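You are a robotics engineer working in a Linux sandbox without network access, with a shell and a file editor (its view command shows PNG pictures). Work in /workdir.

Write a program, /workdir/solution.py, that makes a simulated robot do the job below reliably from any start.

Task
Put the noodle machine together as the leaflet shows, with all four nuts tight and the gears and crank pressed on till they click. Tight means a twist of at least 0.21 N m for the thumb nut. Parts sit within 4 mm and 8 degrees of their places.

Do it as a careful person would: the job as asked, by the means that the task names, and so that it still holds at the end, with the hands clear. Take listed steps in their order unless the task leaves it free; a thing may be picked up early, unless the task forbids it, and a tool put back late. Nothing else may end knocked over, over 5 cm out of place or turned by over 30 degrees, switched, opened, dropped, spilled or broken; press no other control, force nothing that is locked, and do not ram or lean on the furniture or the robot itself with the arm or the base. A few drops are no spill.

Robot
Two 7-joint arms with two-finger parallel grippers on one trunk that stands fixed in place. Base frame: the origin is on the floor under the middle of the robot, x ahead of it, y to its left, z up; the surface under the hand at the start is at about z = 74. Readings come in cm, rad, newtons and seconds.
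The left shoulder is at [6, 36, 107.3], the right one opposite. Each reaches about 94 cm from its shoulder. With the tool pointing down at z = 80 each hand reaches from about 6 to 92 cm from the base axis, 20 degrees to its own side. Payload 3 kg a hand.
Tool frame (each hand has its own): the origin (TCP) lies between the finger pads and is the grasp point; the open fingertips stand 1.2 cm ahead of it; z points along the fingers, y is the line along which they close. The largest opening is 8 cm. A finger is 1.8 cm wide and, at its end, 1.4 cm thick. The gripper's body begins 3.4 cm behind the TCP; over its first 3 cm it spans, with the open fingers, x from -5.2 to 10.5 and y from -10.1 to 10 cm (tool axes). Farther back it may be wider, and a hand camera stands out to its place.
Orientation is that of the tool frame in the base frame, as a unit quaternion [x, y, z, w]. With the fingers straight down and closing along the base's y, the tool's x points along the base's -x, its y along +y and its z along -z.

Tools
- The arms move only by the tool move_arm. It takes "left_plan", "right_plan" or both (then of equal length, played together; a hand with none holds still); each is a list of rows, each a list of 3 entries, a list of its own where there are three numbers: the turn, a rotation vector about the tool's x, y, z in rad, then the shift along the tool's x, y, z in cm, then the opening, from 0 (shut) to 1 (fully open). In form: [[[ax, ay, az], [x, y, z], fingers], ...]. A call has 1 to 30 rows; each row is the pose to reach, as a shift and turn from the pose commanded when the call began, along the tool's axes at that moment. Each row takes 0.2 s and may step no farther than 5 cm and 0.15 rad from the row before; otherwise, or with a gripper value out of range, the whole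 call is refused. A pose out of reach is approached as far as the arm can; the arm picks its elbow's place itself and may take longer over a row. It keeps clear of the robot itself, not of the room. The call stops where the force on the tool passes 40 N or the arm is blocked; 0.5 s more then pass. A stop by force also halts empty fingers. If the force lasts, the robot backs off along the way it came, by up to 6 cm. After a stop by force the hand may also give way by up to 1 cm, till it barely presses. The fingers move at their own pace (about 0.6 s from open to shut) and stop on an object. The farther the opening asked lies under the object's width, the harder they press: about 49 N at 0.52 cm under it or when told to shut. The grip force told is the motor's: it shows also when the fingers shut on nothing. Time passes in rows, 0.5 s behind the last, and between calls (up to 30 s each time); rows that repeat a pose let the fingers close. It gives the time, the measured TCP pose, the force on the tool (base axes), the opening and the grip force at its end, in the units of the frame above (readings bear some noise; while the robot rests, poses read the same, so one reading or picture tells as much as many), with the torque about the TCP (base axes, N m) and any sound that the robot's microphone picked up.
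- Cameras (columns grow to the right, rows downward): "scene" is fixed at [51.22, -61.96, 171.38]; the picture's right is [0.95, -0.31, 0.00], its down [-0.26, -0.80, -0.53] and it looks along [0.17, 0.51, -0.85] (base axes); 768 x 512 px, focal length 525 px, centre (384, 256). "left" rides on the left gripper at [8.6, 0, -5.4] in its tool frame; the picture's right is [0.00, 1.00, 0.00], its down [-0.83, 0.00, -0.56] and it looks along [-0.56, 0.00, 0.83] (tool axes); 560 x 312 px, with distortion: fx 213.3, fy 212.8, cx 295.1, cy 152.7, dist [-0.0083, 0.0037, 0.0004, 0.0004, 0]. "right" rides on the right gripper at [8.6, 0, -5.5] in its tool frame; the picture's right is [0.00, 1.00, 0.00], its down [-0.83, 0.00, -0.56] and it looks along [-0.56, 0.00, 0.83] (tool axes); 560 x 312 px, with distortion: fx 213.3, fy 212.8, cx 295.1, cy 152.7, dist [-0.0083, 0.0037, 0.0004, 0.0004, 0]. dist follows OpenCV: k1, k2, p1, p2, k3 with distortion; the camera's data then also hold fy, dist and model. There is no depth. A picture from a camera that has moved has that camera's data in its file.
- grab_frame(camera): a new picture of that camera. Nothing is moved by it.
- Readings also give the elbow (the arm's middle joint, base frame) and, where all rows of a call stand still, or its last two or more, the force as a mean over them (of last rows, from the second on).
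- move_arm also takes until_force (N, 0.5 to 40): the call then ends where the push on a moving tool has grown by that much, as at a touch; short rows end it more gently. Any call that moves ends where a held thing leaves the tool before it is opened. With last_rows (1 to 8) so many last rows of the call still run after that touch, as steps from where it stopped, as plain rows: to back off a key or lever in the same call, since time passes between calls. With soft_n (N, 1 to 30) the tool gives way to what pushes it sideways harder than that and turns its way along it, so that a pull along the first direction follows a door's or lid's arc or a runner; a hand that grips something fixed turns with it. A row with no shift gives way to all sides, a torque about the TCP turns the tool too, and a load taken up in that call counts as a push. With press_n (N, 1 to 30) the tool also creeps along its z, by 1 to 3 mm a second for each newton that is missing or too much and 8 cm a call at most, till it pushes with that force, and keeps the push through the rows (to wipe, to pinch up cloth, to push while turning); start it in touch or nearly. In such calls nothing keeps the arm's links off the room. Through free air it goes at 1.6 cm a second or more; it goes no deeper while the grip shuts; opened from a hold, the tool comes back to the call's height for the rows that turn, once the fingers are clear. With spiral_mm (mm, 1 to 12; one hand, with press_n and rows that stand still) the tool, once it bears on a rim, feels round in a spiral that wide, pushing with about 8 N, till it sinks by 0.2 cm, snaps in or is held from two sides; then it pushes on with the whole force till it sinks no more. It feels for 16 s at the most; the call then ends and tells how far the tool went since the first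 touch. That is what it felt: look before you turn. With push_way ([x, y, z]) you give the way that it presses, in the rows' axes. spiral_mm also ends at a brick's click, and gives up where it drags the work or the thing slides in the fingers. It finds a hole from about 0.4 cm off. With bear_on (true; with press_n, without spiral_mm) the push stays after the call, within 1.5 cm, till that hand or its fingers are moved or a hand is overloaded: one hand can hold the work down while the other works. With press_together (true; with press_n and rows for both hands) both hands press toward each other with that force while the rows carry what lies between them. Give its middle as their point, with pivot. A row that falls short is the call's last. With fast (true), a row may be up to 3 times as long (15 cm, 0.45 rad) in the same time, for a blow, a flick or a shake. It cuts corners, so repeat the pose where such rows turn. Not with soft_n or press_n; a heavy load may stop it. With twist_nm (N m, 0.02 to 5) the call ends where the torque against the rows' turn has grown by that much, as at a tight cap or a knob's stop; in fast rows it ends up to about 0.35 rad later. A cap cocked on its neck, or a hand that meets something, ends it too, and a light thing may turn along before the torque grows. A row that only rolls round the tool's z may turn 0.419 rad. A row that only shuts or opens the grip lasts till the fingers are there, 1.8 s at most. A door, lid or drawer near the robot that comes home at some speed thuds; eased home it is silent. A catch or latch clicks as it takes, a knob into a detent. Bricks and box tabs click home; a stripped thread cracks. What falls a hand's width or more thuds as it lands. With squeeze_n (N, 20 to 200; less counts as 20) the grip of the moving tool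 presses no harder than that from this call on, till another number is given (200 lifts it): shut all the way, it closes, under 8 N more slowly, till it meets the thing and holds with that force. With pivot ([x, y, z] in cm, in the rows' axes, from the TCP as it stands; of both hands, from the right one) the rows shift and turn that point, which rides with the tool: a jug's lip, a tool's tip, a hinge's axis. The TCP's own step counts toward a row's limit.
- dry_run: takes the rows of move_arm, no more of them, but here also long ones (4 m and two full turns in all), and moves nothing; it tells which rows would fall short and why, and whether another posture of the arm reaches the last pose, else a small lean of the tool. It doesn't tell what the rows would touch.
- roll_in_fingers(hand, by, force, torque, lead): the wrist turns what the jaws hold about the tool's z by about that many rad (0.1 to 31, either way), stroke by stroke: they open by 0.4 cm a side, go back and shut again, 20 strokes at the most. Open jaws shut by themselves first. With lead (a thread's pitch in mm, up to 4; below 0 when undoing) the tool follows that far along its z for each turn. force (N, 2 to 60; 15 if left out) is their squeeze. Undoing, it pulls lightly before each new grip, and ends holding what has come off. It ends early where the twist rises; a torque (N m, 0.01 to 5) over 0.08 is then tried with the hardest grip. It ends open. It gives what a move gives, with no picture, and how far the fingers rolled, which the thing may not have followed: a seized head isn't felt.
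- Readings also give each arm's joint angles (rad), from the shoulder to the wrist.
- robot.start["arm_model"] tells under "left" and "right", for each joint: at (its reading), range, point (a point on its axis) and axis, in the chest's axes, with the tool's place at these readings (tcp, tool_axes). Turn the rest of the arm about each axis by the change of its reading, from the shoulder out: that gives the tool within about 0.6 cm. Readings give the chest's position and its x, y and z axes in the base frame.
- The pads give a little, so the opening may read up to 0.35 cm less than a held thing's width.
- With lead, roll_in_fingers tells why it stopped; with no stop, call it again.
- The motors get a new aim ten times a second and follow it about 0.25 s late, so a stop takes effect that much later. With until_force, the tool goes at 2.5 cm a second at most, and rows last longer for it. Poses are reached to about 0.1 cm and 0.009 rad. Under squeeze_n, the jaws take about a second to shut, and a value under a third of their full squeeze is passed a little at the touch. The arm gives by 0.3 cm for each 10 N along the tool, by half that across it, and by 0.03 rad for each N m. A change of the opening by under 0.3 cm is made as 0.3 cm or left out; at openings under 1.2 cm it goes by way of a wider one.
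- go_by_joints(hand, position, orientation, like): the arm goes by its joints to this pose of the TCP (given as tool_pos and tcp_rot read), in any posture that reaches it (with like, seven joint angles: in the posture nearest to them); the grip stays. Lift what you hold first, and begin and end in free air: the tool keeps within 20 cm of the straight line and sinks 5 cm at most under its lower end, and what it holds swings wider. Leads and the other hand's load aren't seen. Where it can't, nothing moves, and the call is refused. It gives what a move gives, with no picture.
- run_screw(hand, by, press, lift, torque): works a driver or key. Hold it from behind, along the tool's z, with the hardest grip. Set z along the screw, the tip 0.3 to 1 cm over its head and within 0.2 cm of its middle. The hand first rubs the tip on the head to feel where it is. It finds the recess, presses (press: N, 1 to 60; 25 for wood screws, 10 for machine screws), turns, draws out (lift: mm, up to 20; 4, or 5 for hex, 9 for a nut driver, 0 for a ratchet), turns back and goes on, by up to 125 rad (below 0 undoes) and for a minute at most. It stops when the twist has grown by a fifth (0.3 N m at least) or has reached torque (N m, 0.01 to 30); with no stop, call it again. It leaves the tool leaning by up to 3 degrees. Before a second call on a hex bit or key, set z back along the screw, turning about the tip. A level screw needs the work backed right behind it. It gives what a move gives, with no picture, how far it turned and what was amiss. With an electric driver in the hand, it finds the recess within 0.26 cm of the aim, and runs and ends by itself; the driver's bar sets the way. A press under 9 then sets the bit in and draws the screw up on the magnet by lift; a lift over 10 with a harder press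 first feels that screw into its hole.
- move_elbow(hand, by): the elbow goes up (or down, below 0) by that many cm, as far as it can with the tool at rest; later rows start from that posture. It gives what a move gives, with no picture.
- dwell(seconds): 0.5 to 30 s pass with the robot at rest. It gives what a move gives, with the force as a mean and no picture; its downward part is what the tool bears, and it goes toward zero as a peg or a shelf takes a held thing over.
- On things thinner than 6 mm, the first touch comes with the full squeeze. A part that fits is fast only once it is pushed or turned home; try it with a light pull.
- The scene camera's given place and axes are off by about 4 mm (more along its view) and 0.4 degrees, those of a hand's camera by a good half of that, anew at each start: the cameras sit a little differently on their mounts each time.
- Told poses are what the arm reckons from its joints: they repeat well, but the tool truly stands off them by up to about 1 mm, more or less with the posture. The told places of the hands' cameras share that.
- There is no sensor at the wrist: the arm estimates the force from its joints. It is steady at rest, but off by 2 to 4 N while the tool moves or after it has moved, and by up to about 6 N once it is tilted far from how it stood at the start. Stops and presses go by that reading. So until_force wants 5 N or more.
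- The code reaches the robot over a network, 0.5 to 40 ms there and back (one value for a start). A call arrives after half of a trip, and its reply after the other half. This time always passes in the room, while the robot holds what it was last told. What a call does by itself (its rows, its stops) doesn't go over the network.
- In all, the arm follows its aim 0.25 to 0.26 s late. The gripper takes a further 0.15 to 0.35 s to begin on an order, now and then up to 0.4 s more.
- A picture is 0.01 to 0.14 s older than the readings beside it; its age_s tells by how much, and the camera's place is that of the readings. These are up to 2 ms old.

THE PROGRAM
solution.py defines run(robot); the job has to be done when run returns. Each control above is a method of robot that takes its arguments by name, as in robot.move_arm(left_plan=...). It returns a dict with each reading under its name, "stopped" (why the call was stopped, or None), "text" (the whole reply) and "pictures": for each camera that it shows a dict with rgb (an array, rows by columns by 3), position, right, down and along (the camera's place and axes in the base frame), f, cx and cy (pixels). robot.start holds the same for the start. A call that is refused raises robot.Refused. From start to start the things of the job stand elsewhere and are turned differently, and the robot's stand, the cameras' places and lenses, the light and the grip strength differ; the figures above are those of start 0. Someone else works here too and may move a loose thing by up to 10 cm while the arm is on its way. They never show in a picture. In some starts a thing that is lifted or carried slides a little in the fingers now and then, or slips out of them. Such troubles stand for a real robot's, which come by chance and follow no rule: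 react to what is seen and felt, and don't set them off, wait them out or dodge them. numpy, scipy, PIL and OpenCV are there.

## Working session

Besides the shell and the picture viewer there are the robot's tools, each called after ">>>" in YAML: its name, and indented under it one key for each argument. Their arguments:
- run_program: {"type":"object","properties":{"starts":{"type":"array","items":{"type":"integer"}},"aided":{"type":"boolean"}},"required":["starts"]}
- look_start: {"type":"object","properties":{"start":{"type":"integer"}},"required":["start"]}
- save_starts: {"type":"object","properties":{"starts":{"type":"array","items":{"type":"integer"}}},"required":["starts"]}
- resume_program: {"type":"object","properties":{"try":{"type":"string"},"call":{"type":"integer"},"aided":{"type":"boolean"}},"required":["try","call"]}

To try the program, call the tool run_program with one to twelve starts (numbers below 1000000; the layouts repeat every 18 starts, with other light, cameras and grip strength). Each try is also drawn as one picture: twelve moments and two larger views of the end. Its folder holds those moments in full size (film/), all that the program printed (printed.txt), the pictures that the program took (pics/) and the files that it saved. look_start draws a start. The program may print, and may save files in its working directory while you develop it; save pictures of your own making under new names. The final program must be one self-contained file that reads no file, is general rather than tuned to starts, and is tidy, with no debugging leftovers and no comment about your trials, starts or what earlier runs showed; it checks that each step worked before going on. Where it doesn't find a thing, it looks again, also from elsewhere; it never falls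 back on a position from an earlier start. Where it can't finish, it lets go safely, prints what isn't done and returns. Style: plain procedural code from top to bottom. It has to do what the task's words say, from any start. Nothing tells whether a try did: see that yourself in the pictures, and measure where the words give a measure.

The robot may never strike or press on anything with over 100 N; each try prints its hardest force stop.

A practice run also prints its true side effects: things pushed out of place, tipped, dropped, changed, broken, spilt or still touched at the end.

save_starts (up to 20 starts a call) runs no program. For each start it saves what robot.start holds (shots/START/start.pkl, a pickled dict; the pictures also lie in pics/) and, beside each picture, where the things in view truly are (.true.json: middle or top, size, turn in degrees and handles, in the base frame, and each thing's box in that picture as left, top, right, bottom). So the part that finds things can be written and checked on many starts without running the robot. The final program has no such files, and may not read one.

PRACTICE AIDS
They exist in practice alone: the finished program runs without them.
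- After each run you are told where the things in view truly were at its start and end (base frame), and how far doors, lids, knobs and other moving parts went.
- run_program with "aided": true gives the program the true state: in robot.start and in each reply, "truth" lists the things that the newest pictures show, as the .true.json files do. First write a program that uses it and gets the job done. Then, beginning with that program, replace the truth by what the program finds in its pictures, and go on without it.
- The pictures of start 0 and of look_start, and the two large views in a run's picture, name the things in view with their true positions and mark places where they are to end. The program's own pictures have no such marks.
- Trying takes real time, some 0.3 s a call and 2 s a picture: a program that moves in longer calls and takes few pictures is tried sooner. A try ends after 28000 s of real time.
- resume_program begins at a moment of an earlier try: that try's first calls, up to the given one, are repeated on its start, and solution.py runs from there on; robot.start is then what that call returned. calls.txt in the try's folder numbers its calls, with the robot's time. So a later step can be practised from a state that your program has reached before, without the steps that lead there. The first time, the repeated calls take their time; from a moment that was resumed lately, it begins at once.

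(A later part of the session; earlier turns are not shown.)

```bash
cd /workdir/dev; cat src/40_planning*
```

```text
# ------------------------------------------------------------------ what is known

STATE = {}      # the robot, its last readings, the frame's pose, the hand at work and its load
HANDS = {}      # per hand: its lens, the frame's pose as it sees it, and the opening asked
PARTS = []      # each: kind, model, pose T (None while lost or held), and whether it is fitted


def table():
    return STATE['frame'][2, 3]


def others(part):
    """The frame and every other part whose place is known, as models with poses."""
    return [(FRAME, STATE['frame'])] + [(other['model'], other['T']) for other in PARTS
                                        if other is not part and other['T'] is not None]


def blockers(part):
    return [moved(T, model['solids']) for model, T in others(part)]


def obstacles(part):
    points = np.vstack([apply(T, model['skin']) for model, T in others(part)])
    return points[points[:, 2] > table() + 0.3]


def middle_of(model, T):
    return apply(T, model['skin'].mean(0))


# ------------------------------------------------------------------ reach and room

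STANDOFF = 7            # a part is looked at from this far back along the tool
WRIST = 20.7            # and this far back lies the wrist
STROKE = 4.5            # a part that cannot be taken is drawn this far at a time
HAND_SKIN = skin(HAND, 1.2)


def nearest_hand(point):
    return min(SHOULDERS, key=lambda hand: np.linalg.norm(point - SHOULDERS[hand]))


def slack(hand, T):
    """How much farther the arm could stretch at a pose of the tool."""
    wrist = T[:3, 3] - WRIST * T[:3, 2] - SHOULDERS[hand]
    along = wrist @ T[:3, 2]
    return 71.9 - np.hypot(along, np.linalg.norm(wrist - along * T[:3, 2]) - 8.8)


def attitude(hand, T):
    """The tool's tilt from straight down (x, y) and its yaw, in rad and without a jump within the
    wrist's range, and how far that yaw lies from the middle of the range."""
    tilt = unit(np.array([T[1, 2], -T[0, 2], 0])) * np.arccos(np.clip(-T[2, 2], -1, 1))
    level = nudge(np.r_[0, 0, 0, -tilt]) @ T @ DOWN
    out = unit((T[:3, 3] - SHOULDERS[hand])[:2])
    middle = np.arctan2(out[1], out[0]) + (0.785 if hand == 'right' else -0.785) - 0.7 * tilt[:2] @ out
    off = (np.arctan2(level[1, 0], level[0, 0]) - middle + np.pi) % (2 * np.pi) - np.pi
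    return np.r_[tilt[:2], middle + off], off


def gap(solids, T, points):
    """The room, up to 2 cm, between solids at a pose and the table or any of the points."""
    solids = moved(T, solids)
    reach = (np.abs(solids[:, 3:12].reshape(-1, 3, 3)) * solids[:, None, 12:15]).sum(2)
    rods = solids[:, 15] > 0
    slope = np.abs(solids[rods, 11])
    reach[rods, 2] = solids[rods, 14] * slope + solids[rods, 12] * np.sqrt(1 - np.minimum(slope, 1) ** 2)
    low, high = (solids[:, :3] - reach).min(0), (solids[:, :3] + reach).max(0)
    if low[2] < table():
        return low[2] - table()
    points = points[points[:, 2] > low[2] - 2]
    points = points[((points > low - 2) & (points < high + 2)).all(1)]
    return min(2, low[2] - table(), distance(solids, points).min(initial=2))


def strain(hand, T):
    """What a pose of the tool costs the arm; endless where it is out of reach. The wrist tilts
    outward only so far, and tilted any other way it loses some of its roll at one end."""
    wrist, spare = T[:3, 3] - WRIST * T[:3, 2], slack(hand, T)
    if T[2, 2] > 0.05 or wrist[2] < table() + 10.5:
        return np.inf
    if spare < 0.15 or slack(hand, T @ shift(z=-STANDOFF)) < -0.4:
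        return np.inf
    turn, off = attitude(hand, T)
    tilt, out = np.hypot(*turn[:2]) * unit(T[:2, 2]), (wrist - SHOULDERS[hand])[:2]
    outward = max(0, tilt @ unit(out))
    lost = min(2.2 * np.linalg.norm(tilt - outward * unit(out)), 1.15)
    if outward > 0.26 + 0.013 * np.linalg.norm(out) or not lost - 2.75 < off * np.sign(SHOULDERS[hand][1]) < 2.75:
        return np.inf
    return max(0, 1 - spare) + 0.3 * np.linalg.norm(tilt) + 0.1 * off ** 2


def crowding(T, width, points, place):
    """What it costs that the hand comes close to things on its way in; endless where it hits."""
    tips = np.vstack([fingers(width), fingers(width + (RELEASE if 'way' in place else PLAY))])
    way, cost = place.get('way', -STANDOFF * T[:3, 2]), 0
    for back in (0, 0.35, 0.7, 1):
        for solids, least, ample in ((tips, 0.03, 0.3), (HAND, 0.2, 1.2)):
            room = gap(solids, pose(back * way) @ T, points)
            if room < least:
                return np.inf
            cost = max(cost, 3 * max(0, 1 - room / ample) ** 2)
    return cost


# ------------------------------------------------------------------ planning a carry
# A place is a dict with the part's pose T there; a seat also has its way out.
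# A carry tells the part, the hand, the grasp, the tool's poses to take and to leave it, and the goal.

def misgiving(part, T):
    """What a pose of the tool costs for being like those at which something has gone wrong."""
    return sum(max(0, 1 - apart(T, wrong)[0] / 15) * np.prod(np.diag(T.T @ wrong)[1:3]) ** 10
               for wrong in part['mishaps'])


def best_hold(hand, part, grasp, place, points):
    """The cheapest pose of the tool that holds the part at a place with a grasp, and its cost.
    It is kept with the place, since that is tried with many others."""
    if (hand, id(grasp)) not in place:
        options = [(pose(drop * UP) @ place['T'] @ turn @ grasp['tool'], drop)
                   for turn in place.get('turns', part['model']['turns']) for drop in place.get('drops', [0])]
        costs = [strain(hand, T) + 1.5 * drop + misgiving(part, T) if abs(T[2, 1]) < 0.6 or 'way' in place else np.inf
                 for T, drop in options]
        best = np.inf, None
        for index in np.argsort(costs):
            if costs[index] < best[0]:
                cost = costs[index] + crowding(options[index][0], grasp['width'], points, place)
                best = (cost, options[index][0]) if cost < best[0] else best
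        place[hand, id(grasp)] = best
    return place[hand, id(grasp)]


def hands_at(place):
    return [hand for hand in SHOULDERS if np.linalg.norm((place['T'][:3, 3] - SHOULDERS[hand])[:2]) < 94]


def best_carry(part, grasps, start, goal, points, limit=np.inf):
    """The cheapest carry with one hand from one place to another, or None."""
    best = None
    for grasp in grasps:
        for hand in sorted(set(hands_at(start)) & set(hands_at(goal))):
            cost = grasp['cost'] + (0.3 if hand != STATE['hand'] else 0)
            for place in sorted((start, goal), key=lambda place: 'spare' in place):
                allowed = cost < limit and (grasp['seats'] or 'way' not in goal)
                cost += best_hold(hand, part, grasp, place, points)[0] if allowed else np.inf
            if cost < limit:
                limit = cost
                best = dict(part=part, hand=hand, grasp=grasp, take=start[hand, id(grasp)][1],
                            leave=goal[hand, id(grasp)][1], goal=goal, cost=cost)
    return best


def holds_at(part, grasps, place, points):
    """The ways to hold a part at a place, the cheapest first."""
    holds = [(hand, grasp, *best_hold(hand, part, grasp, place, points))
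             for hand in hands_at(place) for grasp in grasps if grasp['seats'] or 'way' not in place]
    return sorted((dict(part=part, hand=hand, grasp=grasp, take=T, leave=T, goal=place, cost=cost + grasp['cost'])
                   for hand, grasp, cost, T in holds if cost < np.inf), key=lambda hold: hold['cost'])


def hands_fit(giver_width, taker_width, taker):
    """Whether two hands keep clear of each other as they meet and part; the taker's pose is
    given in the giver's axes."""
    tips = skin(whole_hand(taker_width)[len(HAND):], 0.4)
    for T in (taker, taker @ shift(z=-2), shift(z=2) @ taker):
        for points, least in ((HAND_SKIN, 0.7), (tips, 0.3)):
            if distance(whole_hand(giver_width), apply(T, points)).min() < least:
                return False
    return True


def meetings(carry, points):
    """Poses beside the frame for the hand that gives a part, at which the other can take it."""
    giver, taker, solids = carry['giver'], carry['taker'], whole_hand(8)
    side = np.sign(SHOULDERS[giver['hand']][1])
    spot = STATE['frame'][:3, 3] + (-7, 19 * np.sign(giver['take'][1, 3] - STATE['frame'][1, 3]), 0)
    for height in range(16, 32, 3):
        options = [pose(spot + height * UP) @ spin('x', -side * tilt) @ DOWN @ spin('z', roll)
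                   for tilt in (90, 75, 60, 45) for roll in range(0, 360, 15)]
        options = [(strain(giver['hand'], T) + strain(carry['hand'], T @ taker) + abs((T @ taker)[0, 2]), T)
                   for T in options if side * (T @ taker)[1, 2] > 0.5]
        for cost, T in sorted(options, key=lambda option: option[0])[:8]:
            if cost < 2.5 and all(gap(solids, at @ shift(z=back), points) > 1.4
                                  for at in (T, T @ taker) for back in (0, -STANDOFF)):
                yield T


def best_hand_over(part, start, goals, points):
    """A carry in which one hand, the giver, picks the part up and the other takes it from the far
    side. The taker's pose is told in the giver's axes."""
    model, seconds, options = part['model'], {}, []
    for hold in (hold for goal in goals for hold in holds_at(part, model['grasps'], goal, points)):
        seconds.setdefault((hold['hand'], id(hold['grasp'])), hold)
    for first in holds_at(part, model['pinches'], start, points)[:30]:
        for second in (second for second in seconds.values() if second['hand'] != first['hand']):
            for turn in model['turns'][::len(model['turns']) // 4 or 1]:
                taker = inverse(first['grasp']['tool']) @ turn @ second['grasp']['tool']
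                if taker[2, 2] < 0.05:
                    cost = first['cost'] + second['cost'] + 3 + 2 * (1 + taker[2, 2])
                    options.append(dict(second, giver=first, taker=taker, cost=cost))
    for carry in sorted(options, key=lambda carry: carry['cost'])[:300]:
        if hands_fit(carry['giver']['grasp']['width'], carry['grasp']['width'], carry['taker']):
            if any(True for _ in meetings(carry, points)):
                return carry
    return None


def where_it_lies(part, T):
    """A strap may be taken with the hand leaning across it, for it rolls flat in the pads."""
    place = dict(T=T)
    if part['kind'] == 'strap' and T[2, 2] > 0.7:
        place['turns'] = [turn @ shift(z=0.4) @ spin('x', lean) @ shift(z=-0.4)
                          for turn in TWO_WAYS for lean in range(-20, 21, 2)]
    return place


def spare_places(part, rest, near, points, room=1.5):
    """Free places for the part on the table among the other parts. Those near a point come first,
    those in front of the frame's middle, toward the table's edge, come later."""
    spots = lattice(np.arange(50, 96, 2.0), np.arange(-60, 61, 2.0))
    spots = spots[[cv2.pointPolygonTest(STATE['bare'], tuple(spot), False) >= 0 for spot in spots]]
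    repeats = len(part['model']['turns']) if abs(rest[2, 2]) > 0.99 else 1
    costs = np.linalg.norm(spots - near[:2], axis=1) + 1.5 * np.maximum(STATE['frame'][0, 3] - 6 - spots[:, 0], 0)
    for x, y in spots[np.argsort(costs)]:
        for yaw in range(0, 360 // repeats, 45):
            T = shift(x, y, table()) @ spin('z', yaw) @ rest
            if gap(part['model']['solids'], shift(z=2) @ T, points + 2 * UP) > room:
                yield dict(where_it_lies(part, T), spare=True)


def first_of(options):
    return next(filter(None, options), None)


def cheapest(carries):
    return min(filter(None, carries), key=lambda carry: carry['cost'], default=None)


def plan_by_table(part, start, seat, points, limit):
    """The first leg of a way to the seat on which the part is set down and taken anew."""
    grasps, best, tried = part['model']['grasps'], None, 0
    if not holds_at(part, grasps, start, points) or not holds_at(part, grasps, seat, points):
        return None
    for spare in islice(spare_places(part, part['model']['upright'], part['T'][:3, 3], points), 1200):
        second = best_carry(part, grasps, spare, seat, points, limit)
        first = second and best_carry(part, grasps, start, spare, points, limit - second['cost'])
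        if first:
            limit = first['cost'] + second['cost']
            best = dict(first, cost=limit)
        tried += best is not None
        if tried > 25:
            break
    return best


def plan_rescue(part, start, seat, points):
    """A carry that brings a fallen part upright, or at least to where that can be done."""
    model, handy = part['model'], apply(STATE['frame'], (-9, -19, 0))
    if not holds_at(part, model['pinches'], start, points):
        return None
    spares, goals = list(islice(spare_places(part, model['upright'], handy, points), 240)), [seat]
    for hand in SHOULDERS:
        goals += islice((spare for spare in spares if any(
            hold['hand'] == hand for hold in holds_at(part, model['grasps'], spare, points))), 6)

    def righting(place):
        return (cheapest(best_carry(part, model['pinches'], place, goal, points) for goal in goals)
                or best_hand_over(part, place, goals, points))

    as_it_lies = resting(model['skin'], pose(rotation=part['T'][:3, :3]))
    roomy = islice(spare_places(part, as_it_lies, handy, points, 1.99), 12)
    shifts = filter(None, (best_carry(part, model['pinches'], start, spare, points) for spare in roomy))
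    return righting(start) or first_of(carry for carry in shifts if righting(carry['goal']))


def best_touch(hand, top, way, points):
    """The pose in which the shut fingertips best draw a spot along a way, or None. They touch
    with their edge, and by choice trail behind the leaning hand."""
    trailing = pose(top + 0.04 * way) @ spin('z', np.degrees(np.arctan2(way[1], way[0])))
    best = np.inf, None
    for yaw, lean in sorted(lattice(range(-180, 180, 15), range(15, 56, 5)), key=lambda pair: abs(pair[0])):
        T = trailing @ spin('z', yaw) @ spin('y', lean) @ DOWN @ shift(0.9, 0, -1.2)
        cost = abs(yaw) / 60 + abs(lean - 40) / 30 + strain(hand, T)
        if cost < best[0]:
            cost += crowding(T, 0, points, {}) + crowding(pose(way) @ T, 0, points, {})
            best = (cost, T) if cost < best[0] else best
    return best[1]


def plan_drag(part):
    """A stroke of the fingertips on a part's top that draws it into reach or away from the frame.
    A strap is drawn only across its length, so that it stays on its rest."""
    model, T, points = part['model'], part['T'], obstacles(part)
    middle, surface = middle_of(model, T), apply(T, model['skin'])
    core = surface[np.linalg.norm((surface - middle)[:, :2], axis=1) < 1.3]
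    top = core[core[:, 2] > core[:, 2].max() - 0.1].mean(0)
    hand, frame = nearest_hand(top), moved(STATE['frame'], box((-11.5, 15), (-13, 11), (0, 20)))

    def awkward(way):
        far = np.linalg.norm((top + way - SHOULDERS[hand])[:2])
        return 2 * max(0, far - 76) + max(0, 12 - distance(frame, (top + way)[None])[0])

    turns = [T @ turn for turn in TWO_WAYS] if part['kind'] == 'strap' else ROUND
    ways = sorted((STROKE * unit(turn[:3, 1] * (1, 1, 0)) for turn in turns), key=awkward)
    in_the_way = np.vstack([points, surface[surface[:, 2] > top[2] + 0.4]])
    for way in (way for way in ways if awkward(way) < awkward(0) - 1):
        if all(gap(model['solids'], pose(share * way + 2 * UP) @ T, points + 2 * UP) > 0.1 for share in (0.5, 1)):
            spots = [top + aside * unit(np.cross(UP, way)) for aside in (0, 2, -2)]
            for spot in spots[:1] + [spot for spot in spots[1:] if distance(moved(T, model['solids']), spot[None]) < 0.1]:
                touch = best_touch(hand, spot, way, in_the_way)
                if touch is not None:
                    return dict(part=part, hand=hand, touch=touch, way=way)
    return None


def plan_clearing(part):
    """A carry that takes a close neighbour of a hemmed-in part away to a spare place."""
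    solids = moved(part['T'], part['model']['solids'])
    loose = [other for other in PARTS if other is not part and other['T'] is not None and not other['fitted']]
    rooms = [distance(solids, apply(other['T'], other['model']['skin'])).min() for other in loose]
    for other in [loose[k] for k in np.argsort(rooms) if rooms[k] < 5]:
        model, start, points = other['model'], where_it_lies(other, other['T']), obstacles(other)
        if holds_at(other, model['grasps'], start, points):
            for spare in islice(spare_places(other, model['upright'], other['T'][:3, 3], points), 400):
                far = apart(spare['T'], part['T'])[0] > 13
                carry = far and best_carry(other, model['grasps'], start, spare, points)
                if carry:
                    return carry
    return None


def plan(parts, seat):
    """Choose among like parts and plan the next carry: straight to the seat if that is easy."""
    cases = [(part, where_it_lies(part, part['T']), dict(seat), obstacles(part)) for part in parts]
    best = None
    for part, *case in cases:
        best = best_carry(part, part['model']['grasps'], *case, best['cost'] if best else np.inf) or best
    if best is None or best['cost'] > 6:
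        for case in cases:
            best = plan_by_table(*case, best['cost'] if best else np.inf) or best
    return best or cheapest(plan_rescue(*case) for case in cases)


def seat_of(kind, T, way):
    """A roller may be let go a little over its seat, where the fingers have more room."""
    seat = dict(T=STATE['frame'] @ T, way=STATE['frame'][:3, :3] @ (way + 1.2 * unit(way)))
    if 'roller' in kind:
        seat['drops'] = np.arange(0, 2.1, 0.25)
    return seat
```

```bash
cd /workdir/dev; cat src/50_moving* src/60_finding*
```

```text
# ------------------------------------------------------------------ moving

class Mishap(Exception):
    """Something has not worked out, so the step has to be tried anew."""


def call(name, **arguments):
    try:
        reply = getattr(STATE['robot'], name)(**arguments)
    except STATE['robot'].Refused as refusal:
        raise Mishap(refusal)
    STATE['readings'].update(reply)
    STATE['clicked'] |= 'snap' in reply['text']
    return reply


def reading(hand, name):
    return np.array(STATE['readings'][f'{hand}_{name}'])


def tool(hand):
    return pose(reading(hand, 'tool_pos'), Rotation.from_quat(reading(hand, 'tcp_rot')).as_matrix())


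def look(hand):
    shot = call('grab_frame', camera=hand)['pictures'][hand]
    return make_picture(shot, reading(hand, 'tool_pos'), reading(hand, 'grip_width'), HANDS[hand]['lens'])


def as_rows(hand, steps):
    return {hand + '_plan': [[rotvec(T).tolist(), T[:3, 3].tolist(), HANDS[hand]['opening'] / 8] for T in steps]}


def play(hand, steps, **options):
    """One call of the arm, with poses given from where the tool stands. Returns why it stopped."""
    return call('move_arm', **as_rows(hand, steps), **options)['stopped']


def set_fingers(hand, opening):
    HANDS[hand]['opening'] = float(np.clip(opening, 0, 8))
    play(hand, [np.eye(4)] * 3, squeeze_n=60)


SHORT = 'the arm fell short'


def follow(hand, path, **options):
    """Take the tool along poses. Returns why it did not get to the last one, or None."""
    path = path + path[-1:] * 2
    for first in range(0, len(path), 20):
        stretch = path[first:first + 20]
        stopped = play(hand, [inverse(tool(hand)) @ T for T in stretch], **options)
        off, turned = apart(tool(hand), stretch[-1])
        if stopped or off > 0.8 or turned > 2:
            return stopped or SHORT
    return None


def between(hand, start, goal, step):
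    """Poses on the straight way to a goal, turning the way round that the wrist can."""
    a, b = attitude(hand, start)[0], attitude(hand, goal)[0]
    count, path = int(max(apart(start, goal)[0] / step, np.linalg.norm(b - a) / 0.11)) + 1, []
    for share in np.arange(1, count) / count:
        tilt_x, tilt_y, yaw = a + share * (b - a)
        position = start[:3, 3] + share * (goal - start)[:3, 3]
        path.append(nudge(np.r_[position, tilt_x, tilt_y, 0]) @ spin('z', np.degrees(yaw)) @ DOWN)
    return path + [goal]


def within_reach(hand, T, spare=0.5):
    for _ in range(200):
        if slack(hand, T) > spare:
            break
        T = pose(-0.1 * unit((T[:3, 3] - SHOULDERS[hand]) * (1, 1, 0))) @ T
    return T


def move(hand, goal, step=1.5):
    """Go straight to a pose through free air."""
    stopped = follow(hand, between(hand, tool(hand), goal, step))
    if stopped == SHORT:
        stopped = follow(hand, between(hand, tool(hand), goal, step))
    if stopped:
        raise Mishap(stopped)


def feel(hand, goal, force=8, step=0.4):
    """Go gently toward a pose until the hand touches something. Returns how far short it stays."""
    way = unit((goal - tool(hand))[:3, 3])
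    follow(hand, between(hand, tool(hand), goal, step), until_force=force)
    return (goal - tool(hand))[:3, 3] @ way


def push(hand, way, force, farther=0, **options):
    """Press along a direction of the room, maybe aim a little farther still, and ease off again.
    Returns the pose that the tool had under the force."""
    way = way @ tool(hand)[:3, :3]
    stopped = play(hand, [np.eye(4)] * 8, press_n=force, push_way=way.tolist(), **options)
    pressed = tool(hand)
    if not stopped:
        aims = [0.3, 0.6, 0.9, 1, 1, 1] * (farther > 0)
        play(hand, [pose(way * farther * aim) for aim in aims] + [pose(way * -0.025 * force)] * 2)
    return pressed


def at_height(hand, T, height):
    return within_reach(hand, shift(z=height - T[2, 3]) @ T)


def clear_height(hand, solids, T, floor, points):
    """The lowest height, from a floor up, over which solids on the tool keep clear of things."""
    heights = np.r_[np.arange(table() + 31, floor, -1.5), floor]
    blocked = (height for height in heights if gap(solids, at_height(hand, T, height), points) < 1.4)
    return next(blocked, floor - 1.5) + 1.5


def route(hand, goal):
    """The way to a pose over everything in between. A load is carried no higher than need be."""
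    start, goal, points = tool(hand), within_reach(hand, goal), obstacles(None)
    solids = np.vstack([HAND, fingers(HANDS[hand]['opening']), fingers(reading(hand, 'grip_width'))])
    floor = max(table() + 7, start[2, 3], goal[2, 3])
    if STATE['load'] and hand == STATE['hand']:
        solids = np.vstack([solids, moved(STATE['load']['held'], STATE['load']['model']['solids'])])
        floor = table() + 7
    way = [start] + between(hand, start, goal, 2)
    heights = maximum_filter1d([clear_height(hand, solids, T, floor, points) for T in way], 11)
    heights[[0, -1]] = np.maximum(heights[[0, -1]], (start[2, 3], goal[2, 3]))
    heights = np.minimum(np.maximum.accumulate(heights), np.maximum.accumulate(heights[::-1])[::-1])
    changes, path = np.diff(heights, prepend=0, append=0) != 0, [start]
    corners = [at_height(hand, way[k], heights[k]) for k in np.flatnonzero(changes[:-1] | changes[1:])]
    for corner in corners + [goal]:
        if max(apart(path[-1], corner)) > 0.01:
            step = 4 if abs(corner - path[-1])[2, 3] < 0.1 and corner[2, 3] > table() + 12 else 2
            path += [within_reach(hand, T) for T in between(hand, path[-1], corner, step)]
    return path


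def can_meet(giver, first, taker, second):
    """Whether the joints allow one hand a path, and then the other, without moving."""
    first, second = ([path[int(k)] for k in np.linspace(0, len(path) - 1, 15)] for path in (first, second))
    rows = {}
    for hand, poses in ((giver, first + first[-1:] * 15), (taker, second[:1] * 15 + second)):
        rows.update(as_rows(hand, [inverse(tool(hand)) @ T for T in poses]))
    return 'short' not in call('dry_run', **rows)['text']


AT_EASE = [0, -0.2, 0, 2.3, 0, 1.1, 0]        # the joints of a parked arm


def twist(hand):
    """How far the upper arm is turned about itself, in rad."""
    return abs(reading(hand, 'joint angles')[2])


def park(hand):
    """Take the hand out of the way. An arm that has wound itself up is unwound there."""
    T = shift(52, 54 * np.sign(SHOULDERS[hand][1]), table() + 34) @ DOWN
    for _ in range(8):
        stopped = follow(hand, route(hand, T))
        if stopped != SHORT:
            break
    if stopped and tool(hand)[2, 3] < table() + 24:
        raise Mishap(stopped)
    if stopped or twist(hand) > 0.6:
        call('go_by_joints', hand=hand, position=T[:3, 3].tolist(), orientation=[0, 1, 0, 0], like=AT_EASE)


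def go(hand, goal, opening=None):
    """Travel to a pose. Unless that is to take over a load, the other hand makes way.
    An empty hand whose arm winds itself up on the way starts anew from its parking place."""
    if hand != STATE['hand'] and not STATE['load']:
        park(STATE['hand'])
        STATE['hand'] = hand
    if opening is not None:
        HANDS[hand]['opening'] = opening
    stopped = follow(hand, route(hand, goal))
    if not STATE['load'] and (stopped == SHORT or twist(hand) > 1.7):
        park(hand)
        stopped = follow(hand, route(hand, goal))
    if stopped:
        raise Mishap(stopped)


def viewpoint(hand, target, away, yaw, lean):
    """The pose of the tool from which its camera looks at a point."""
    turn = spin('z', yaw) @ spin('y', -lean) @ DOWN
    return pose(target) @ turn @ LENS @ shift(z=-away) @ inverse(CAMERAS[hand])


def feasible(hand, T):
    """As near to a pose of the open hand as reach and room allow."""
    T = within_reach(hand, T, 2.5)
    return at_height(hand, T, clear_height(hand, whole_hand(8), T, T[2, 3], obstacles(None)))


def look_from(hand, poses):
    pictures = []
    for T in poses:
        try:
            go(hand, feasible(hand, T), 8)
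        except Mishap as mishap:
            print(f'on the way to a viewpoint: {mishap}')
        pictures.append(look(hand))
    return pictures


# ------------------------------------------------------------------ finding the things

AREAS = {'right': (52, -62, 98, 2), 'left': (52, 2, 98, 62)}
SEEN = 0.45             # a part counts as seen where this share of its edges shows
FAINT = 0.3             # this share will do if it shows nowhere better, as in a shadow


def table_views(hand):
    y = 28 * np.sign(SHOULDERS[hand][1])
    return [shift(x, y, table() + height) @ spin('y', tilt) @ DOWN
            for x, height, tilt in ((66, 30, 15), (64, 18, 15), (78, 18, 5))]


def survey(hand):
    """Picture the table and the frame, and calibrate the hand's camera on the frame."""
    side, lens = np.sign(SHOULDERS[hand][1]), HANDS[hand]['lens']
    pictures = look_from(hand, table_views(hand))
    for x, y in ((66, 4), (60, 12), (72, -4)):
        views = pictures + look_from(hand, [shift(x, side * y, table() + 30) @ spin('y', 15) @ DOWN])
        lens['mount'] = CAMERAS[hand]
        lens['mount'] = find_mount(views)
        frame = guess_frame([views[0], views[-1]], STATE['frame'])
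        middle = apply(frame, (-1.5, 0, 8))
        views += look_from(hand, [viewpoint(hand, middle + (0, 3, 0), away, side * yaw, lean) for away, yaw, lean in (
            (22, 0, 15), (21, 0, -30), (22, -90, -20), (24, -90, 15), (22, 70, -15))])
        HANDS[hand]['frame'], merit = calibrate(views, frame)
        note(f'survey {hand} {merit:.2f}', HANDS[hand]['frame'])
        if merit > 0.5:
            return pictures
    raise Mishap('the frame is not to be found')


def assign(parts, found, least=SEEN):
    """Give lost parts the best sightings that no other part accounts for."""
    for merit, kind, T in sorted(found, key=lambda entry: -entry[0]):
        lost = [part for part in parts if part['kind'] == kind and part['T'] is None]
        if lost and merit > least and not any(overlap(MODELS[kind], T, *other) for other in others(None)):
            lost[0].update(T=T, merit=merit)
            note(f'spotted {kind} {merit:.2f}', T)


def mask_known(pictures):
    """Blank out the fingers and the things whose place is known."""
    for picture in pictures:
        picture['open'] = free_of(picture, np.vstack([moved(picture['tool'], fingers(8)), *blockers(None)]))
    return pictures


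def find_everything():
    """Find the frame and the parts. What else the pictures show is background.
    The table is known to be bare between the small parts."""
    pictures = {hand: survey(hand) for hand in ('right', 'left')}
    STATE['frame'] = HANDS['right']['frame']
    long_parts = [part for part in PARTS if part['kind'].endswith(('roller', 'strap'))]
    small_parts = [part for part in PARTS if not part['kind'].endswith(('roller', 'strap'))]
    for hand, parts in (('left', long_parts), ('right', small_parts)):
        counts = Counter(part['kind'] for part in parts)
        assign(parts, [sighting for kind, count in counts.items()
                       for sighting in sightings(kind, pictures[hand], AREAS[hand], table(), blockers(None), count)])
    STATE['background'] = {hand: mask_known(views) for hand, views in pictures.items()}
    corners = [part['T'][:3, 3] for part in small_parts if part['T'] is not None]
    corners += list(apply(STATE['frame'], lattice((-11.5, 15), span(9.8), [0])))
    STATE['bare'] = cv2.convexHull(np.float32(corners)[:, :2].copy())


def measure(part, pictures):
    """Measure a resting part once more. Where the pictures show that it is gone, it is lost."""
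    before = part['T']
    T, merit = fit_about(part['model'], before, pictures, (1.2, 1.2, 0.1, 0.5, 0.5, 15), blockers(part), AROUND)
    note(f"close {part['kind']} {merit:.2f}", inverse(before) @ T, pictures[0], T)
    borne_out = merit > SEEN or merit > min(0.33, 0.6 * part['merit']) and apart(before, T)[0] < 0.4
    part.update(T=T if borne_out else None, last=before)


def inspect(kind, spot):
    """Look at a spot from three open sides for a lost part, which may have pushed its neighbours.
    Returns the sightings of it."""
    hand, solids = nearest_hand(spot), np.vstack(blockers(None))

    def blocked(T):
        return strain(hand, T) == np.inf or hidden(solids, (T @ CAMERAS[hand])[:3, 3], spot[None], 0)[0]

    views = {yaw: feasible(hand, viewpoint(hand, spot, 16, yaw, 0)) for yaw in (70, 0, -70, 35, -35, 105, -105)}
    yaws = sorted(views, key=lambda yaw: blocked(views[yaw]))[:3]
    pictures = look_from(hand, [views[yaw] for yaw in sorted(yaws, reverse=True)])
    for other in PARTS:
        if other['T'] is not None and not other['fitted'] and np.linalg.norm(other['T'][:3, 3] - spot) < 8:
            measure(other, pictures)
    [note(f"inspect {kind}", spot_pose, picture) for picture in pictures for spot_pose in [pose(spot)]]
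    return identify(kind, pictures, (*(spot[:2] - 2.5), *(spot[:2] + 2.5)), table(), blockers(None))


def search(part):
    """Look for a lost part: round where it was last, then all over the table."""
    model, found = part['model'], []
    rounds = [(hand, table_views(hand), AREAS[hand]) for hand in AREAS]
    if 'last' in part:
        last = part['last'][:3, 3] * (1, 1, 0) + (table() + 2) * UP
        hand = nearest_hand(last)
        views = [viewpoint(hand, last, 27, yaw, -15) for yaw in (-45, 0, 45)]
        rounds.insert(0, (hand, views, (max(last[0] - 16, AREAS[hand][0]), last[1] - 16, *(last[:2] + 16))))
        rounds.sort(key=lambda entry: entry[0] != hand)
    for hand, views, area in rounds:
        pictures, background = mask_known(look_from(hand, views)), STATE['background'][hand] * ('last' in part)
        [note(f"search {part['kind']}", None, picture) for picture in pictures]
        for T, _ in guesses(model, model['rests'], pictures, area, table(), blockers(None), 3, background=background):
            found += inspect(part['kind'], middle_of(model, T))
            assign([part], found)
            if part['T'] is not None:
                return
    assign([part], found, FAINT)
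    if part['T'] is None:
        part['missing'] = True
        print(f"a {part['kind']} is not to be found")


def look_closely(hand, part):
    """Measure a part just before taking it. Returns how it lies off from what was known."""
    measure(part, [look(hand)])
    if part['T'] is None:
        raise Mishap('it is not where it was')
    return part['T'] @ inverse(part['last'])


SLIDES = [shift(x=x, z=z) @ spin('y', angle) for x, z, angle in (
    (0.6, 0, 0), (-0.6, 0, 0), (0, 0.5, 0), *((0, 0, side * angle) for angle in (7, 16, 28) for side in SIDES))]


def measure_load(hand):
    """Measure how the held part sits in the fingers, where it may have slid or turned, and tell
    whether it could be made out. The grooves in the pads hold an upright round part in their middle."""
    part, picture = STATE['load'], look(hand)
    centred = part['model']['turns'] is ROUND and abs(part['held'][2, 2]) > 0.99
    T, merit = fit_about(part['model'], picture['tool'] @ part['held'], [picture],
                         (0.04 if centred else 0.5, 0.05, 0.3, 0.7, 4, 0.7), blockers(part),
                         SLIDES[2 * centred:], picture['tool'])
    note(f"held {part['kind']} {merit:.2f}", inverse(picture['tool']) @ T @ inverse(part['held']), picture, T)
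    if merit > 0.3:
        part['held'] = inverse(picture['tool']) @ T
    return merit > 0.3


def check_seat(hand, part):
    """Make sure by pictures that a part sits in its seat; if not, it counts as loose or lost."""
    seat, pictures = part['T'], []
    for turn in (0, 25):
        pictures += look_from(hand, [shift(z=4) @ tool(hand) @ spin('z', turn)]) if turn else [look(hand)]
        T, merit = fit(part['model'], seat, pictures, (0.5, 0.5, 0.5, 4, 4, 4), blockers(part))
        note(f"seat {part['kind']} {merit:.2f}", inverse(seat) @ T, pictures[-1], T)
        off, turned = apart(T, pose(part.get('proud', 0) * UP) @ seat)
        if merit > 0.35 and off < 0.35 + 0.4 * (part['kind'] == 'nut') and turned < 5:
            return
    part.update(T=T if merit > SEEN else None, last=seat, fitted=False)
    raise Mishap('it does not sit right')
```

```bash
cd /workdir/dev; cat src/70_job*; cat hook.py; cat u9.py; cat u7.py; cat ed.py; cat lg.sh; cat t37.py
```

```text
# ------------------------------------------------------------------ handling the parts

def grips(hand, width):
    return max(0.15, width - 0.45) < reading(hand, 'grip_width') < width + 0.3


def check_grip(hand):
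    if not grips(hand, STATE['load']['width']):
        raise Mishap('it has slipped')


def reach_in(hand, T, width):
    """Bring the fingers gently round a part and shut them. Tells whether they hold it."""
    if feel(hand, T @ shift(z=-3.5)) > 0.3 or feel(hand, T) > 0.3:
        raise Mishap('the fingers met something on their way in')
    set_fingers(hand, 0)
    note(f"gripped {reading(hand, 'finger_force')}", inverse(T) @ tool(hand))
    if grips(hand, width):
        return True
    set_fingers(hand, max(width, reading(hand, 'grip_width')) + PLAY)
    return False


def take(carry):
    """Look at the part from close by, take it and lift it. Tells whether it lay as planned."""
    part, hand, grasp = carry['part'], carry['hand'], carry['grasp']
    go(hand, carry['take'] @ shift(z=-STANDOFF), grasp['width'] + PLAY)
    T = look_closely(hand, part) @ carry['take']
    off = apart(T, carry['take'])[0]
    if off > 0.8 or off > 0.12 and strain(hand, T) + crowding(T, grasp['width'], obstacles(part), {}) == np.inf:
        return False
    home = T @ inverse(grasp['tool']), part['T']
    part.update(home=home, T=None, held=inverse(grasp['tool']), width=grasp['width'])
    if not reach_in(hand, T, grasp['width']):
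        raise Mishap('the fingers did not close on it as they should')
    STATE['load'] = part
    move(hand, shift(z=3) @ tool(hand), 0.8)
    check_grip(hand)
    return True


def hand_over(carry):
    """Hold the load out where both arms can get to, and take it with the other hand."""
    part, pinch, grasp = carry['part'], carry['giver']['grasp'], carry['grasp']
    giver, taker, back = carry['giver']['hand'], carry['hand'], shift(z=-2 * STANDOFF)
    HANDS[taker]['opening'] = grasp['width'] + PLAY
    for T in meetings(carry, obstacles(None)):
        target = T @ carry['taker']
        if can_meet(giver, route(giver, T), taker, route(taker, target @ back) + [target]):
            break
    else:
        raise Mishap('the hands cannot meet')
    go(giver, T)
    check_grip(giver)
    measure_load(giver)
    T = tool(giver) @ part['held'] @ pinch['tool'] @ carry['taker']
    T, free = HANDS[taker]['frame'] @ inverse(HANDS[giver]['frame']) @ T, taker
    try:
        go(taker, T @ back)
        if not reach_in(taker, T, grasp['width']):
            raise Mishap('the other hand did not get hold of it')
        STATE['hand'], free = taker, giver
        part.update(home=None, held=inverse(grasp['tool']), width=grasp['width'])
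        set_fingers(giver, pinch['width'] + PLAY)
    finally:
        draw_back(free, 2 * STANDOFF)
        park(free)
    check_grip(taker)


def release(hand, T, play):
    """Leave the load at a pose."""
    part, STATE['load'] = STATE['load'], None
    part['T'] = T
    set_fingers(hand, part['width'] + play)


def draw_back(hand, by=STANDOFF):
    move(hand, tool(hand) @ shift(z=-2.5), 0.8)
    move(hand, within_reach(hand, tool(hand) @ shift(z=2.5 - by)))


def set_down(hand, T, lies):
    """Stand the load on the table or its rest: it is lowered to a pose, and settles as it lies."""
    part = STATE['load']
    go(hand, shift(z=4) @ T @ inverse(part['held']))
    check_grip(hand)
    measure_load(hand)
    move(hand, within_reach(hand, shift(z=1.5) @ T @ inverse(part['held'])))
    feel(hand, shift(z=-0.3) @ T @ inverse(part['held']), force=6, step=0.15)
    release(hand, lies, PLAY)
    draw_back(hand)


def put_away(hand):
    """Put the load back where it lay or, if it has been turned over since, on a spare place."""
    part, points = STATE['load'], obstacles(None)
    if part['home']:
        return set_down(hand, *part['home'])
    grasp = dict(tool=inverse(part['held']), width=part['width'])
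    for place in spare_places(part, part['model']['upright'], tool(hand)[:3, 3], points):
        cost, T = best_hold(hand, part, grasp, place, points)
        if cost < np.inf:
            return set_down(hand, T @ part['held'], place['T'])
    raise Mishap('there is no place to put it down')


def drag(part, hand, touch, way):
    """Draw a part along with the shut fingertips on its top. Any but a strap may tip or roll
    on the way, so it has to be looked for afterwards."""
    go(hand, touch @ shift(z=-STANDOFF), 0)
    touch = look_closely(hand, part) @ touch
    move(hand, within_reach(hand, shift(z=1.5) @ touch, 0))
    feel(hand, shift(z=-0.3) @ touch, force=6, step=0.15)
    axes = tool(hand)[:3, :3]
    play(hand, [pose(way @ axes * k / 10) for k in range(1, 11)], press_n=7, push_way=(-UP @ axes).tolist())
    part['last'] = pose((tool(hand) - touch)[:3, 3] * (1, 1, 0)) @ part['T']
    part['T'] = part['last'] if part['kind'] == 'strap' else None
    move(hand, shift(z=4) @ tool(hand))


# ------------------------------------------------------------------ fitting the parts

# How far over its seat a part stops when it is merely put on, and how much more it may be.
STOPS = {'roller': (0, 0.6), 'keeper': (0, 0.25), 'strap': (0, 0.25), 'nut': (0.68, 0.25),
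         'gear': (0, 0.6), 'crank': (0, 0.6), 'chute': (0, 0.3)}
CLICKING = ('gear', 'crank')
PITCH = 0.1 / (2 * np.pi)       # how far a nut sinks for each rad


def check_load(hand, goal, carry):
    """Measure the load, and make sure that it can still be seated as it sits in the fingers."""
    part = carry['part']
    check_grip(hand)
    if not measure_load(hand) and not part['mishaps']:
        raise Mishap('it cannot be made out in the fingers')
    T = goal @ inverse(part['held'])
    slid, turned = apart(part['held'], inverse(carry['grasp']['tool']))
    if slid > 0.3 or turned > 3:
        if strain(hand, T) + crowding(T, part['width'], obstacles(part), carry['goal']) == np.inf:
            raise Mishap('it has slid too far in the fingers')


def wiggle(hand, way, across):
    """Press along a direction while circling and rocking a little, for a part caught on a shoulder."""
    way, across = way @ tool(hand)[:3, :3], across @ tool(hand)[:3, :3]
    steps = [nudge(np.r_[0.15 * np.array([np.cos(angle), np.sin(angle)]) @ across, 0.008 * np.sin(0.6 * angle) * way])
             for angle in np.linspace(0, 5 * np.pi, 24)]
    play(hand, steps + [np.eye(4)] * 4, press_n=8, push_way=way.tolist())
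    wiggled = tool(hand)
    play(hand, [pose(way * -0.2)] * 2)
    return wiggled


def insert(hand, goal, carry):
    """Feel the load into its seat. After a miss, measure it again and aim a little to the side."""
    part, way = carry['part'], carry['goal']['way']
    out, (stop, leeway) = unit(way), STOPS[part['kind'].split()[-1]]
    across = np.array([unit(np.cross(out, axis)) for axis in ((1, 0, 0), np.cross(out, (1, 0, 0)))])
    for aside in ((0, 0), (0, 0), (0.12, 0), (-0.12, 0), (0, 0.12), (0, -0.12)):
        check_load(hand, goal, carry)
        target = pose(stop * out + aside @ across) @ goal @ inverse(part['held'])
        move(hand, pose(way - (stop + 0.6) * out) @ target)
        beyond = 0 if 'roller' in part['kind'] else 0.25
        short = feel(hand, pose(-beyond * out) @ target, force=7, step=0.3) - beyond
        check_grip(hand)
        note(f'short {short:.2f}', inverse(target) @ tool(hand))
        if short > leeway and 'roller' not in part['kind']:
            short = (push(hand, -out, 10, spiral_mm=2) - target)[:3, 3] @ out
            check_grip(hand)
            note(f'spiral {short:.2f}', inverse(target) @ tool(hand))
        if leeway < short < 1.6 and part['kind'] == 'strap':
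            short = (wiggle(hand, -out, across) - target)[:3, 3] @ out
            note(f'wiggle {short:.2f}', inverse(target) @ tool(hand))
        if -0.6 < short < leeway:
            return
        move(hand, pose(way - (stop + short) * out) @ tool(hand), 0.5)
    raise Mishap('it does not go into its seat')


def press_home(hand, way):
    """Press a gear or the crank on, harder and harder, until it clicks."""
    for force, farther in ((15, 0), (23, 0), (30, 0), (30, 0.25), (30, 0.5), (30, 0.8), (30, 1.2)):
        if not STATE['clicked']:
            push(hand, -unit(way), force, farther)
            note(f'pressed {force} {farther}', tool(hand))
    if not STATE['clicked']:
        raise Mishap('it does not click')


def turn_nut(nut, by, torque):
    """Turn a nut on by an angle in rad, or till the twist reaches a torque; tells if it has."""
    hand = nut['hand']
    grip = nut['grip'] @ shift(z=-nut['proud'])
    grip = grip @ spin('z', np.degrees(attitude(hand, grip)[1] - 1.5))
    HANDS[hand]['opening'] = 4
    if apart(tool(hand), grip)[0] > 1:
        go(hand, grip @ shift(z=-3))
    move(hand, grip, 0.6)
    reply = call('roll_in_fingers', hand=hand, by=by, lead=1, torque=torque, force=30)
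    note(f"turned {by} {torque} {reply['stopped']} {attitude(hand, tool(hand))[1]:.2f}", inverse(grip) @ tool(hand))
    rolled = re.search(r'rolled: (\S+)', reply['text'])
    nut['proud'] = max(0, nut['proud'] - PITCH * float(rolled[1] if rolled else 0))
    return 'twist' in (reply['stopped'] or '')


def fit_part(carry):
    """Seat the load and let it go. A nut is run down, but not yet tightened."""
    hand, part, seat = carry['hand'], carry['part'], carry['goal']
    goal = HANDS[hand]['frame'] @ inverse(STATE['frame']) @ carry['leave'] @ inverse(carry['grasp']['tool'])
    go(hand, pose(seat['way']) @ goal @ inverse(part['held']))
    STATE['clicked'] = False
    try:
        insert(hand, goal, carry)
        if part['kind'].endswith(CLICKING):
            press_home(hand, seat['way'])
    except Mishap:
        follow(hand, between(hand, tool(hand), pose(seat['way']) @ goal @ inverse(part['held']), 0.5))
        raise
    release(hand, pose((seat['T'] - goal)[:3, 3] * UP) @ goal, RELEASE)
    part['fitted'] = True
    if part['kind'] == 'nut':
        part.update(hand=hand, grip=goal @ carry['grasp']['tool'], proud=STOPS['nut'][0])
        set_fingers(hand, 4)
        for _ in range(3):
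            turn_nut(part, 12, 0.08)
    draw_back(hand)
    if not part['kind'].endswith(CLICKING):
        check_seat(hand, part)


def tighten(nut, torque, by, calls):
    """Turn a nut until the twist reaches a torque; tells whether it has."""
    for _ in range(calls):
        try:
            if turn_nut(nut, by, torque):
                draw_back(nut['hand'], 4)
                return True
        except Mishap as mishap:
            print(f'nut: {mishap}')
            recover()
    recover()
    return False


def tighten_nuts():
    """Make both nuts of a strap snug and only then tight, since one alone would tilt the strap.
    A last short twist gives them a margin. Tells whether all four are tight."""
    nuts = [part for part in PARTS if part['kind'] == 'nut']
    for side in SIDES:
        pair = [nut for nut in nuts if side * apply(inverse(STATE['frame']), nut['T'][:3, 3])[1] > 0]
        for nut in pair:
            tighten(nut, 0.08, 12, 6)
        for nut in pair[::-1]:
            nut['tight'] = tighten(nut, 0.25, 6, 6)
        for nut in pair:
            nut['tight'] |= tighten(nut, 0.36, 3, 2)
    return all(nut['tight'] for nut in nuts)


# ------------------------------------------------------------------ the job

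def recover():
    """After a mishap: put away what is still held, and get the hand into free air."""
    for attempt in range(4):
        hand, part = STATE['hand'], STATE['load']
        try:
            if part and grips(hand, part['width']) and attempt < 3:
                return put_away(hand)
            if part and grips(hand, part['width']):
                feel(hand, shift(z=table() - tool(hand)[2, 3]) @ tool(hand), force=6)
                set_fingers(hand, part['width'] + PLAY)
            if part:
                part['last'], STATE['load'] = tool(hand), None
            return draw_back(hand, 4)
        except Mishap as mishap:
            print(f'while making good: {mishap}')


def carry_out(carry):
    if take(carry.get('giver', carry)):
        if 'giver' in carry:
            hand_over(carry)
        if 'way' in carry['goal']:
            fit_part(carry)
        else:
            set_down(carry['hand'], carry['leave'] @ inverse(carry['grasp']['tool']), carry['goal']['T'])


def advance(kind, seat):
    """Bring a part of a kind one carry nearer to its seat, and tell whether there was a way to.
    If not, such parts may have been mistaken, so they are to be looked for anew."""
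    loose = [part for part in PARTS if part['kind'] == kind and not part['fitted']]
    for part in PARTS:
        needed = part['kind'] == kind and all(other['T'] is None for other in loose)
        if part['T'] is None and (needed or not part.get('missing')):
            search(part)
    loose = [part for part in loose if part['T'] is not None]
    carry = plan(loose, seat)
    stroke = None if carry else first_of(map(plan_drag, sorted(loose, key=lambda part: part['T'][0, 3])))
    if stroke:
        note(f"plan drag {kind} {stroke['hand']} {stroke['way']} False", stroke['touch'])
        drag(**stroke)
        return True
    carry = carry or first_of(map(plan_clearing, loose))
    if carry is None:
        for part in loose:
            part.update(T=None, last=part['T'])
        return False
    note(f"plan {carry['part']['kind']} {carry['hand']} {carry['cost']:.1f} {'giver' in carry} {'way' in carry['goal']}", carry['leave'])
    try:
        carry_out(carry)
    except Mishap:
        carry['part']['mishaps'].append(tool(STATE['hand']))
        raise
    return True


def do_step(kind, T, way):
    """Fit one more part of a kind. Tells whether that worked."""
    fitted, stuck = sum(part['fitted'] for part in PARTS), 0
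    for _ in range(20):
        try:
            stuck += not advance(kind, seat_of(kind, T, way))
        except Mishap as mishap:
            print(f'{kind}: {mishap}')
            recover()
        if sum(part['fitted'] for part in PARTS) > fitted or stuck > 2:
            break
    return sum(part['fitted'] for part in PARTS) > fitted


def begin(robot):
    STATE.update(robot=robot, readings=dict(robot.start), frame=shift(70, 0, 74), hand='left', load=None, clicked=False)
    HANDS.update({hand: dict(lens=dict(mount=CAMERAS[hand]), opening=8) for hand in SHOULDERS})
    PARTS[:] = [dict(kind=kind, model=MODELS[kind], T=None, fitted=False, mishaps=[]) for kind, _, _ in STEPS]


def assemble():
    """Go through the leaflet's steps in their order, as far as they work."""
    find_everything()
    for kind, T, way in STEPS:
        if kind == 'red gear' and not tighten_nuts() or not do_step(kind, T, way):
            break


def run(robot):
    begin(robot)
    for action in (assemble, lambda: park(STATE['hand'])):
        try:
            action()
        except Mishap as mishap:
            print(mishap)
    undone = [f"fit a {part['kind']}" for part in PARTS if not part['fitted']]
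    undone += ['tighten a nut' for part in PARTS if part['kind'] == 'nut' and not part.get('tight')]
    print('not done: ' + ', '.join(undone) if undone else 'the noodle machine is put together')


# ---- development hook: logging, saved pictures and states (not part of the final program)
import sys, pickle, time, traceback, os
np.set_printoptions(precision=2, suppress=True, linewidth=200)
LOG = dict(n=0, pics=0, file=open('log.txt', 'w'), joints=open('joints.txt', 'w'))
def log(*a): print(*a, file=LOG['file'], flush=True)
def six(T): return np.r_[T[:3, 3], np.degrees(rotvec(T))]
def slim(p): return {k: p[k] for k in ('tool', 'lens', 'opening', 'dist', 'focal', 'centre')} | dict(image=np.clip(p['image'], 0, 255).astype(np.uint8))
def bare(part): return {k: v for k, v in part.items() if k != 'model'}
def note(text, T=None, picture=None, fitted=None):
    tag = ''
    if picture is not None:
        LOG['pics'] += 1; tag = f"p{LOG['pics']}"; os.makedirs('dev', exist_ok=True)
        pickle.dump(dict(text=text, picture=slim(picture), T=fitted, parts=[bare(p) for p in PARTS], frame=STATE['frame'], hand=STATE['hand'],
                         frames={h: HANDS[h].get('frame') for h in HANDS}, truth=STATE['readings'].get('truth')), open(f"dev/{LOG['pics']:03d}.pkl", 'wb'))
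    log(f"[{LOG['n']} {STATE['readings']['clock']:.0f}s]", text, '' if T is None else six(T), 'w', reading(STATE['hand'], 'grip_width'), tag)
def extra(r):
    return ' | '.join(l for l in r['text'].split('\n') if l and not l.startswith(('stops so far', 'hardest press', 'clock', 'left_', 'right_', 'chest', 'left joints allow', 'right joints allow', 'picture')))
_call = call
LIMIT = dict(real=4200, start=time.time())
def call(name, **kw):
    if time.time() - LIMIT['start'] > LIMIT['real']: log('WATCHDOG'); os._exit(0)
    LOG['n'] += 1; r = _call(name, **kw); e = extra(r) if name != 'grab_frame' else ''; h = STATE['hand']
    if name != 'grab_frame' and name != 'dry_run': _print(LOG['n'], h, six(tool(h)), reading('left', 'joint angles'), reading('right', 'joint angles'), file=LOG['joints'], flush=True)
    if name == 'dry_run' and 'short' in e: e = e[:60] + ' ... ' + e[-150:]
    if name == 'go_by_joints': e += ' UNWOUND'
    if e and 'as much as was asked' not in e or 'heard' in e: log(f"   [{LOG['n']}]", name, reading(h, 'tool_pos'), reading(h, 'ft_force'), reading(h, 'grip_width'), e[:260])
    return r
_print = print
def print(*a, **k):
    if 'file' in k: return _print(*a, **k)
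    _print('PRINT', *a, file=LOG['file'], flush=True); LOG['said'] = LOG.get('said', 0) + 1
    if LOG['said'] <= 3 or 'done' in str(a[0]) or 'together' in str(a[0]): _print(str(a[0])[:90], flush=True)
def save_state(tag):
    pickle.dump(dict(n=LOG['n'], state={k: v for k, v in STATE.items() if k not in ('robot', 'readings', 'load', 'background')}, hands=HANDS, parts=[bare(p) for p in PARTS]), open(f'state_{tag}.pkl', 'wb'))
    log(f"== state {tag} at call {LOG['n']} cpu {time.process_time():.0f}")
def load_state(robot, path):
    path = path.replace("..", "/workdir/runs")
    begin(robot); s = pickle.load(open(path, 'rb')); STATE.update(s['state']); HANDS.update(s['hands']); LOG['n'] = s['n']
    PARTS[:] = [dict(p, model=MODELS[p['kind']], mishaps=[]) for p in s['parts']]
_do_step = do_step
def do_step(*step):
    save_state(sum(p['fitted'] for p in PARTS)); return _do_step(*step)
import signal
def _alarm(*a):
    log('WATCHDOG alarm'); traceback.print_stack(file=LOG['file']); LOG['file'].flush(); os._exit(0)
signal.signal(signal.SIGALRM, _alarm)
def limit(seconds):
    LIMIT.update(real=seconds, start=time.time()); signal.alarm(int(seconds) + 60)
limit(7000)
_run = run
def run(robot):
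    limit(9000)
    try: _run(robot)
    except Exception: log(traceback.format_exc()); _print('CRASH')

RNG = {}
def upset(carry):
    part, hand, grasp = carry['part'], carry['hand'], carry['grasp']; rng = RNG['r']
    model, points = part['model'], obstacles(part)
    solids = np.vstack([whole_hand(8), moved(inverse(grasp['tool']), model['solids'])])
    near = part['home'][1][:3, 3] + np.r_[rng.normal(0, 3, 2), 0] + (0, rng.uniform(0, 8), 0)
    spot = next(spare_places(part, model['upright'], near, points, 1.5))['T'][:3, 3]
    want = rng.choice([0, -0.0, 0.45])
    for h in np.arange(6, 15):
        opts = [pose(spot + h * UP) @ spin('z', rng.uniform(0, 360)) @ spin('y', rng.uniform(40, 88)) @ spin('z', rng.uniform(0, 360)) @ DOWN for _ in range(150)]
        opts = [o for o in opts if (o @ part['held'])[2, 2] < 0.5 and strain(hand, o) < 3 and gap(solids, o, points) > 0.8]
        if opts: break
    else: return
    go(hand, opts[0]); up = (tool(hand) @ part['held'])[2, 2]
    set_fingers(hand, 8); log('== DROPPED', part['kind'], 'up', round(up, 2), 'at', tool(hand)[:3, 3])
    part['upset'] = True
    raise Mishap('dev drop')
_take = take
def take(carry):
    part = carry['part']; up = part['T'][2, 2]
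    if up < 0.98 and 'roller' not in part['kind']: log('== TAKING', part['kind'], 'up', part['T'][2, :3], middle_of(part['model'], part['T']))
    if not _take(carry): return False
    if carry['hand'] == 'right' and 'roller' not in part['kind'] and part['kind'] != 'strap' and not part.get('upset') and RNG['r'].random() < 0.55 and time.time() - LIMIT['start'] < 5000: upset(carry)
    return True
def turn_nut(nut, by, torque): return True
def tighten_nuts(): return True
_run = run
def run(robot):
    limit(7500); RNG['r'] = np.random.default_rng(int(robot.start['pictures']['scene']['rgb'].astype(int).sum()))
    try: _run(robot)
    except Exception: log(traceback.format_exc()); _print('CRASH')
def sub(path, old, new):
    path = '/workdir/dev/src/' + path if '/' not in path else path
    s = open(path).read(); assert s.count(old) == 1, (path, old[:70], s.count(old)); open(path, 'w').write(s.replace(old, new))
def cut(path, first, last, new):
    """replace from the start of `first` up to (not including) `last`"""
    path = '/workdir/dev/src/' + path if '/' not in path else path
    s = open(path).read(); assert s.count(first) == 1, (first, s.count(first)); a = s.index(first); b = s.index(last, a + 1) if last else len(s)
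    open(path, 'w').write(s[:a] + new + s[b:])
#!/bin/sh
# lg.sh RUN from to : compact log
sed -e 's/the commanded pose is now the measured one//; s/(the readings are from after the stop)//; s/the force on the tool passed its limit at/FORCE/; s/stopped in row/row/; s/the held thing left the tool/LEFT/; s/ hand)//; s/  */ /g; s/\[ /[/g; s/ \]/]/g' /workdir/runs/$1/log.txt | sed -n "/$2/,/$3/p" | cut -c1-${4:-170}
from t27 import *
def at(run,pic,state=8):
    r=load(f'../runs/{run}/state_{state}.pkl');d=pickle.load(open(f'../runs/{run}/dev/{pic:03d}.pkl','rb'))
    PARTS[:]=[dict(p,model=MODELS[p['kind']],mishaps=[]) for p in d['parts']];return r,d
if __name__=='__main__':
    r,d=at('031_start34',int(sys.argv[1]));print(d['text'])
    T=d['picture']['tool']@shift(z=7);print(T.round(2));pts=obstacles([p for p in PARTS if p['kind']=='nut' and not p['fitted']][0])
    for h in range(0,14): print(h,[round(gap(HAND[k:k+1],shift(z=h)@T,pts),1) for k in range(len(HAND))],round(gap(fingers(2.8),shift(z=h)@T,pts),1))
```

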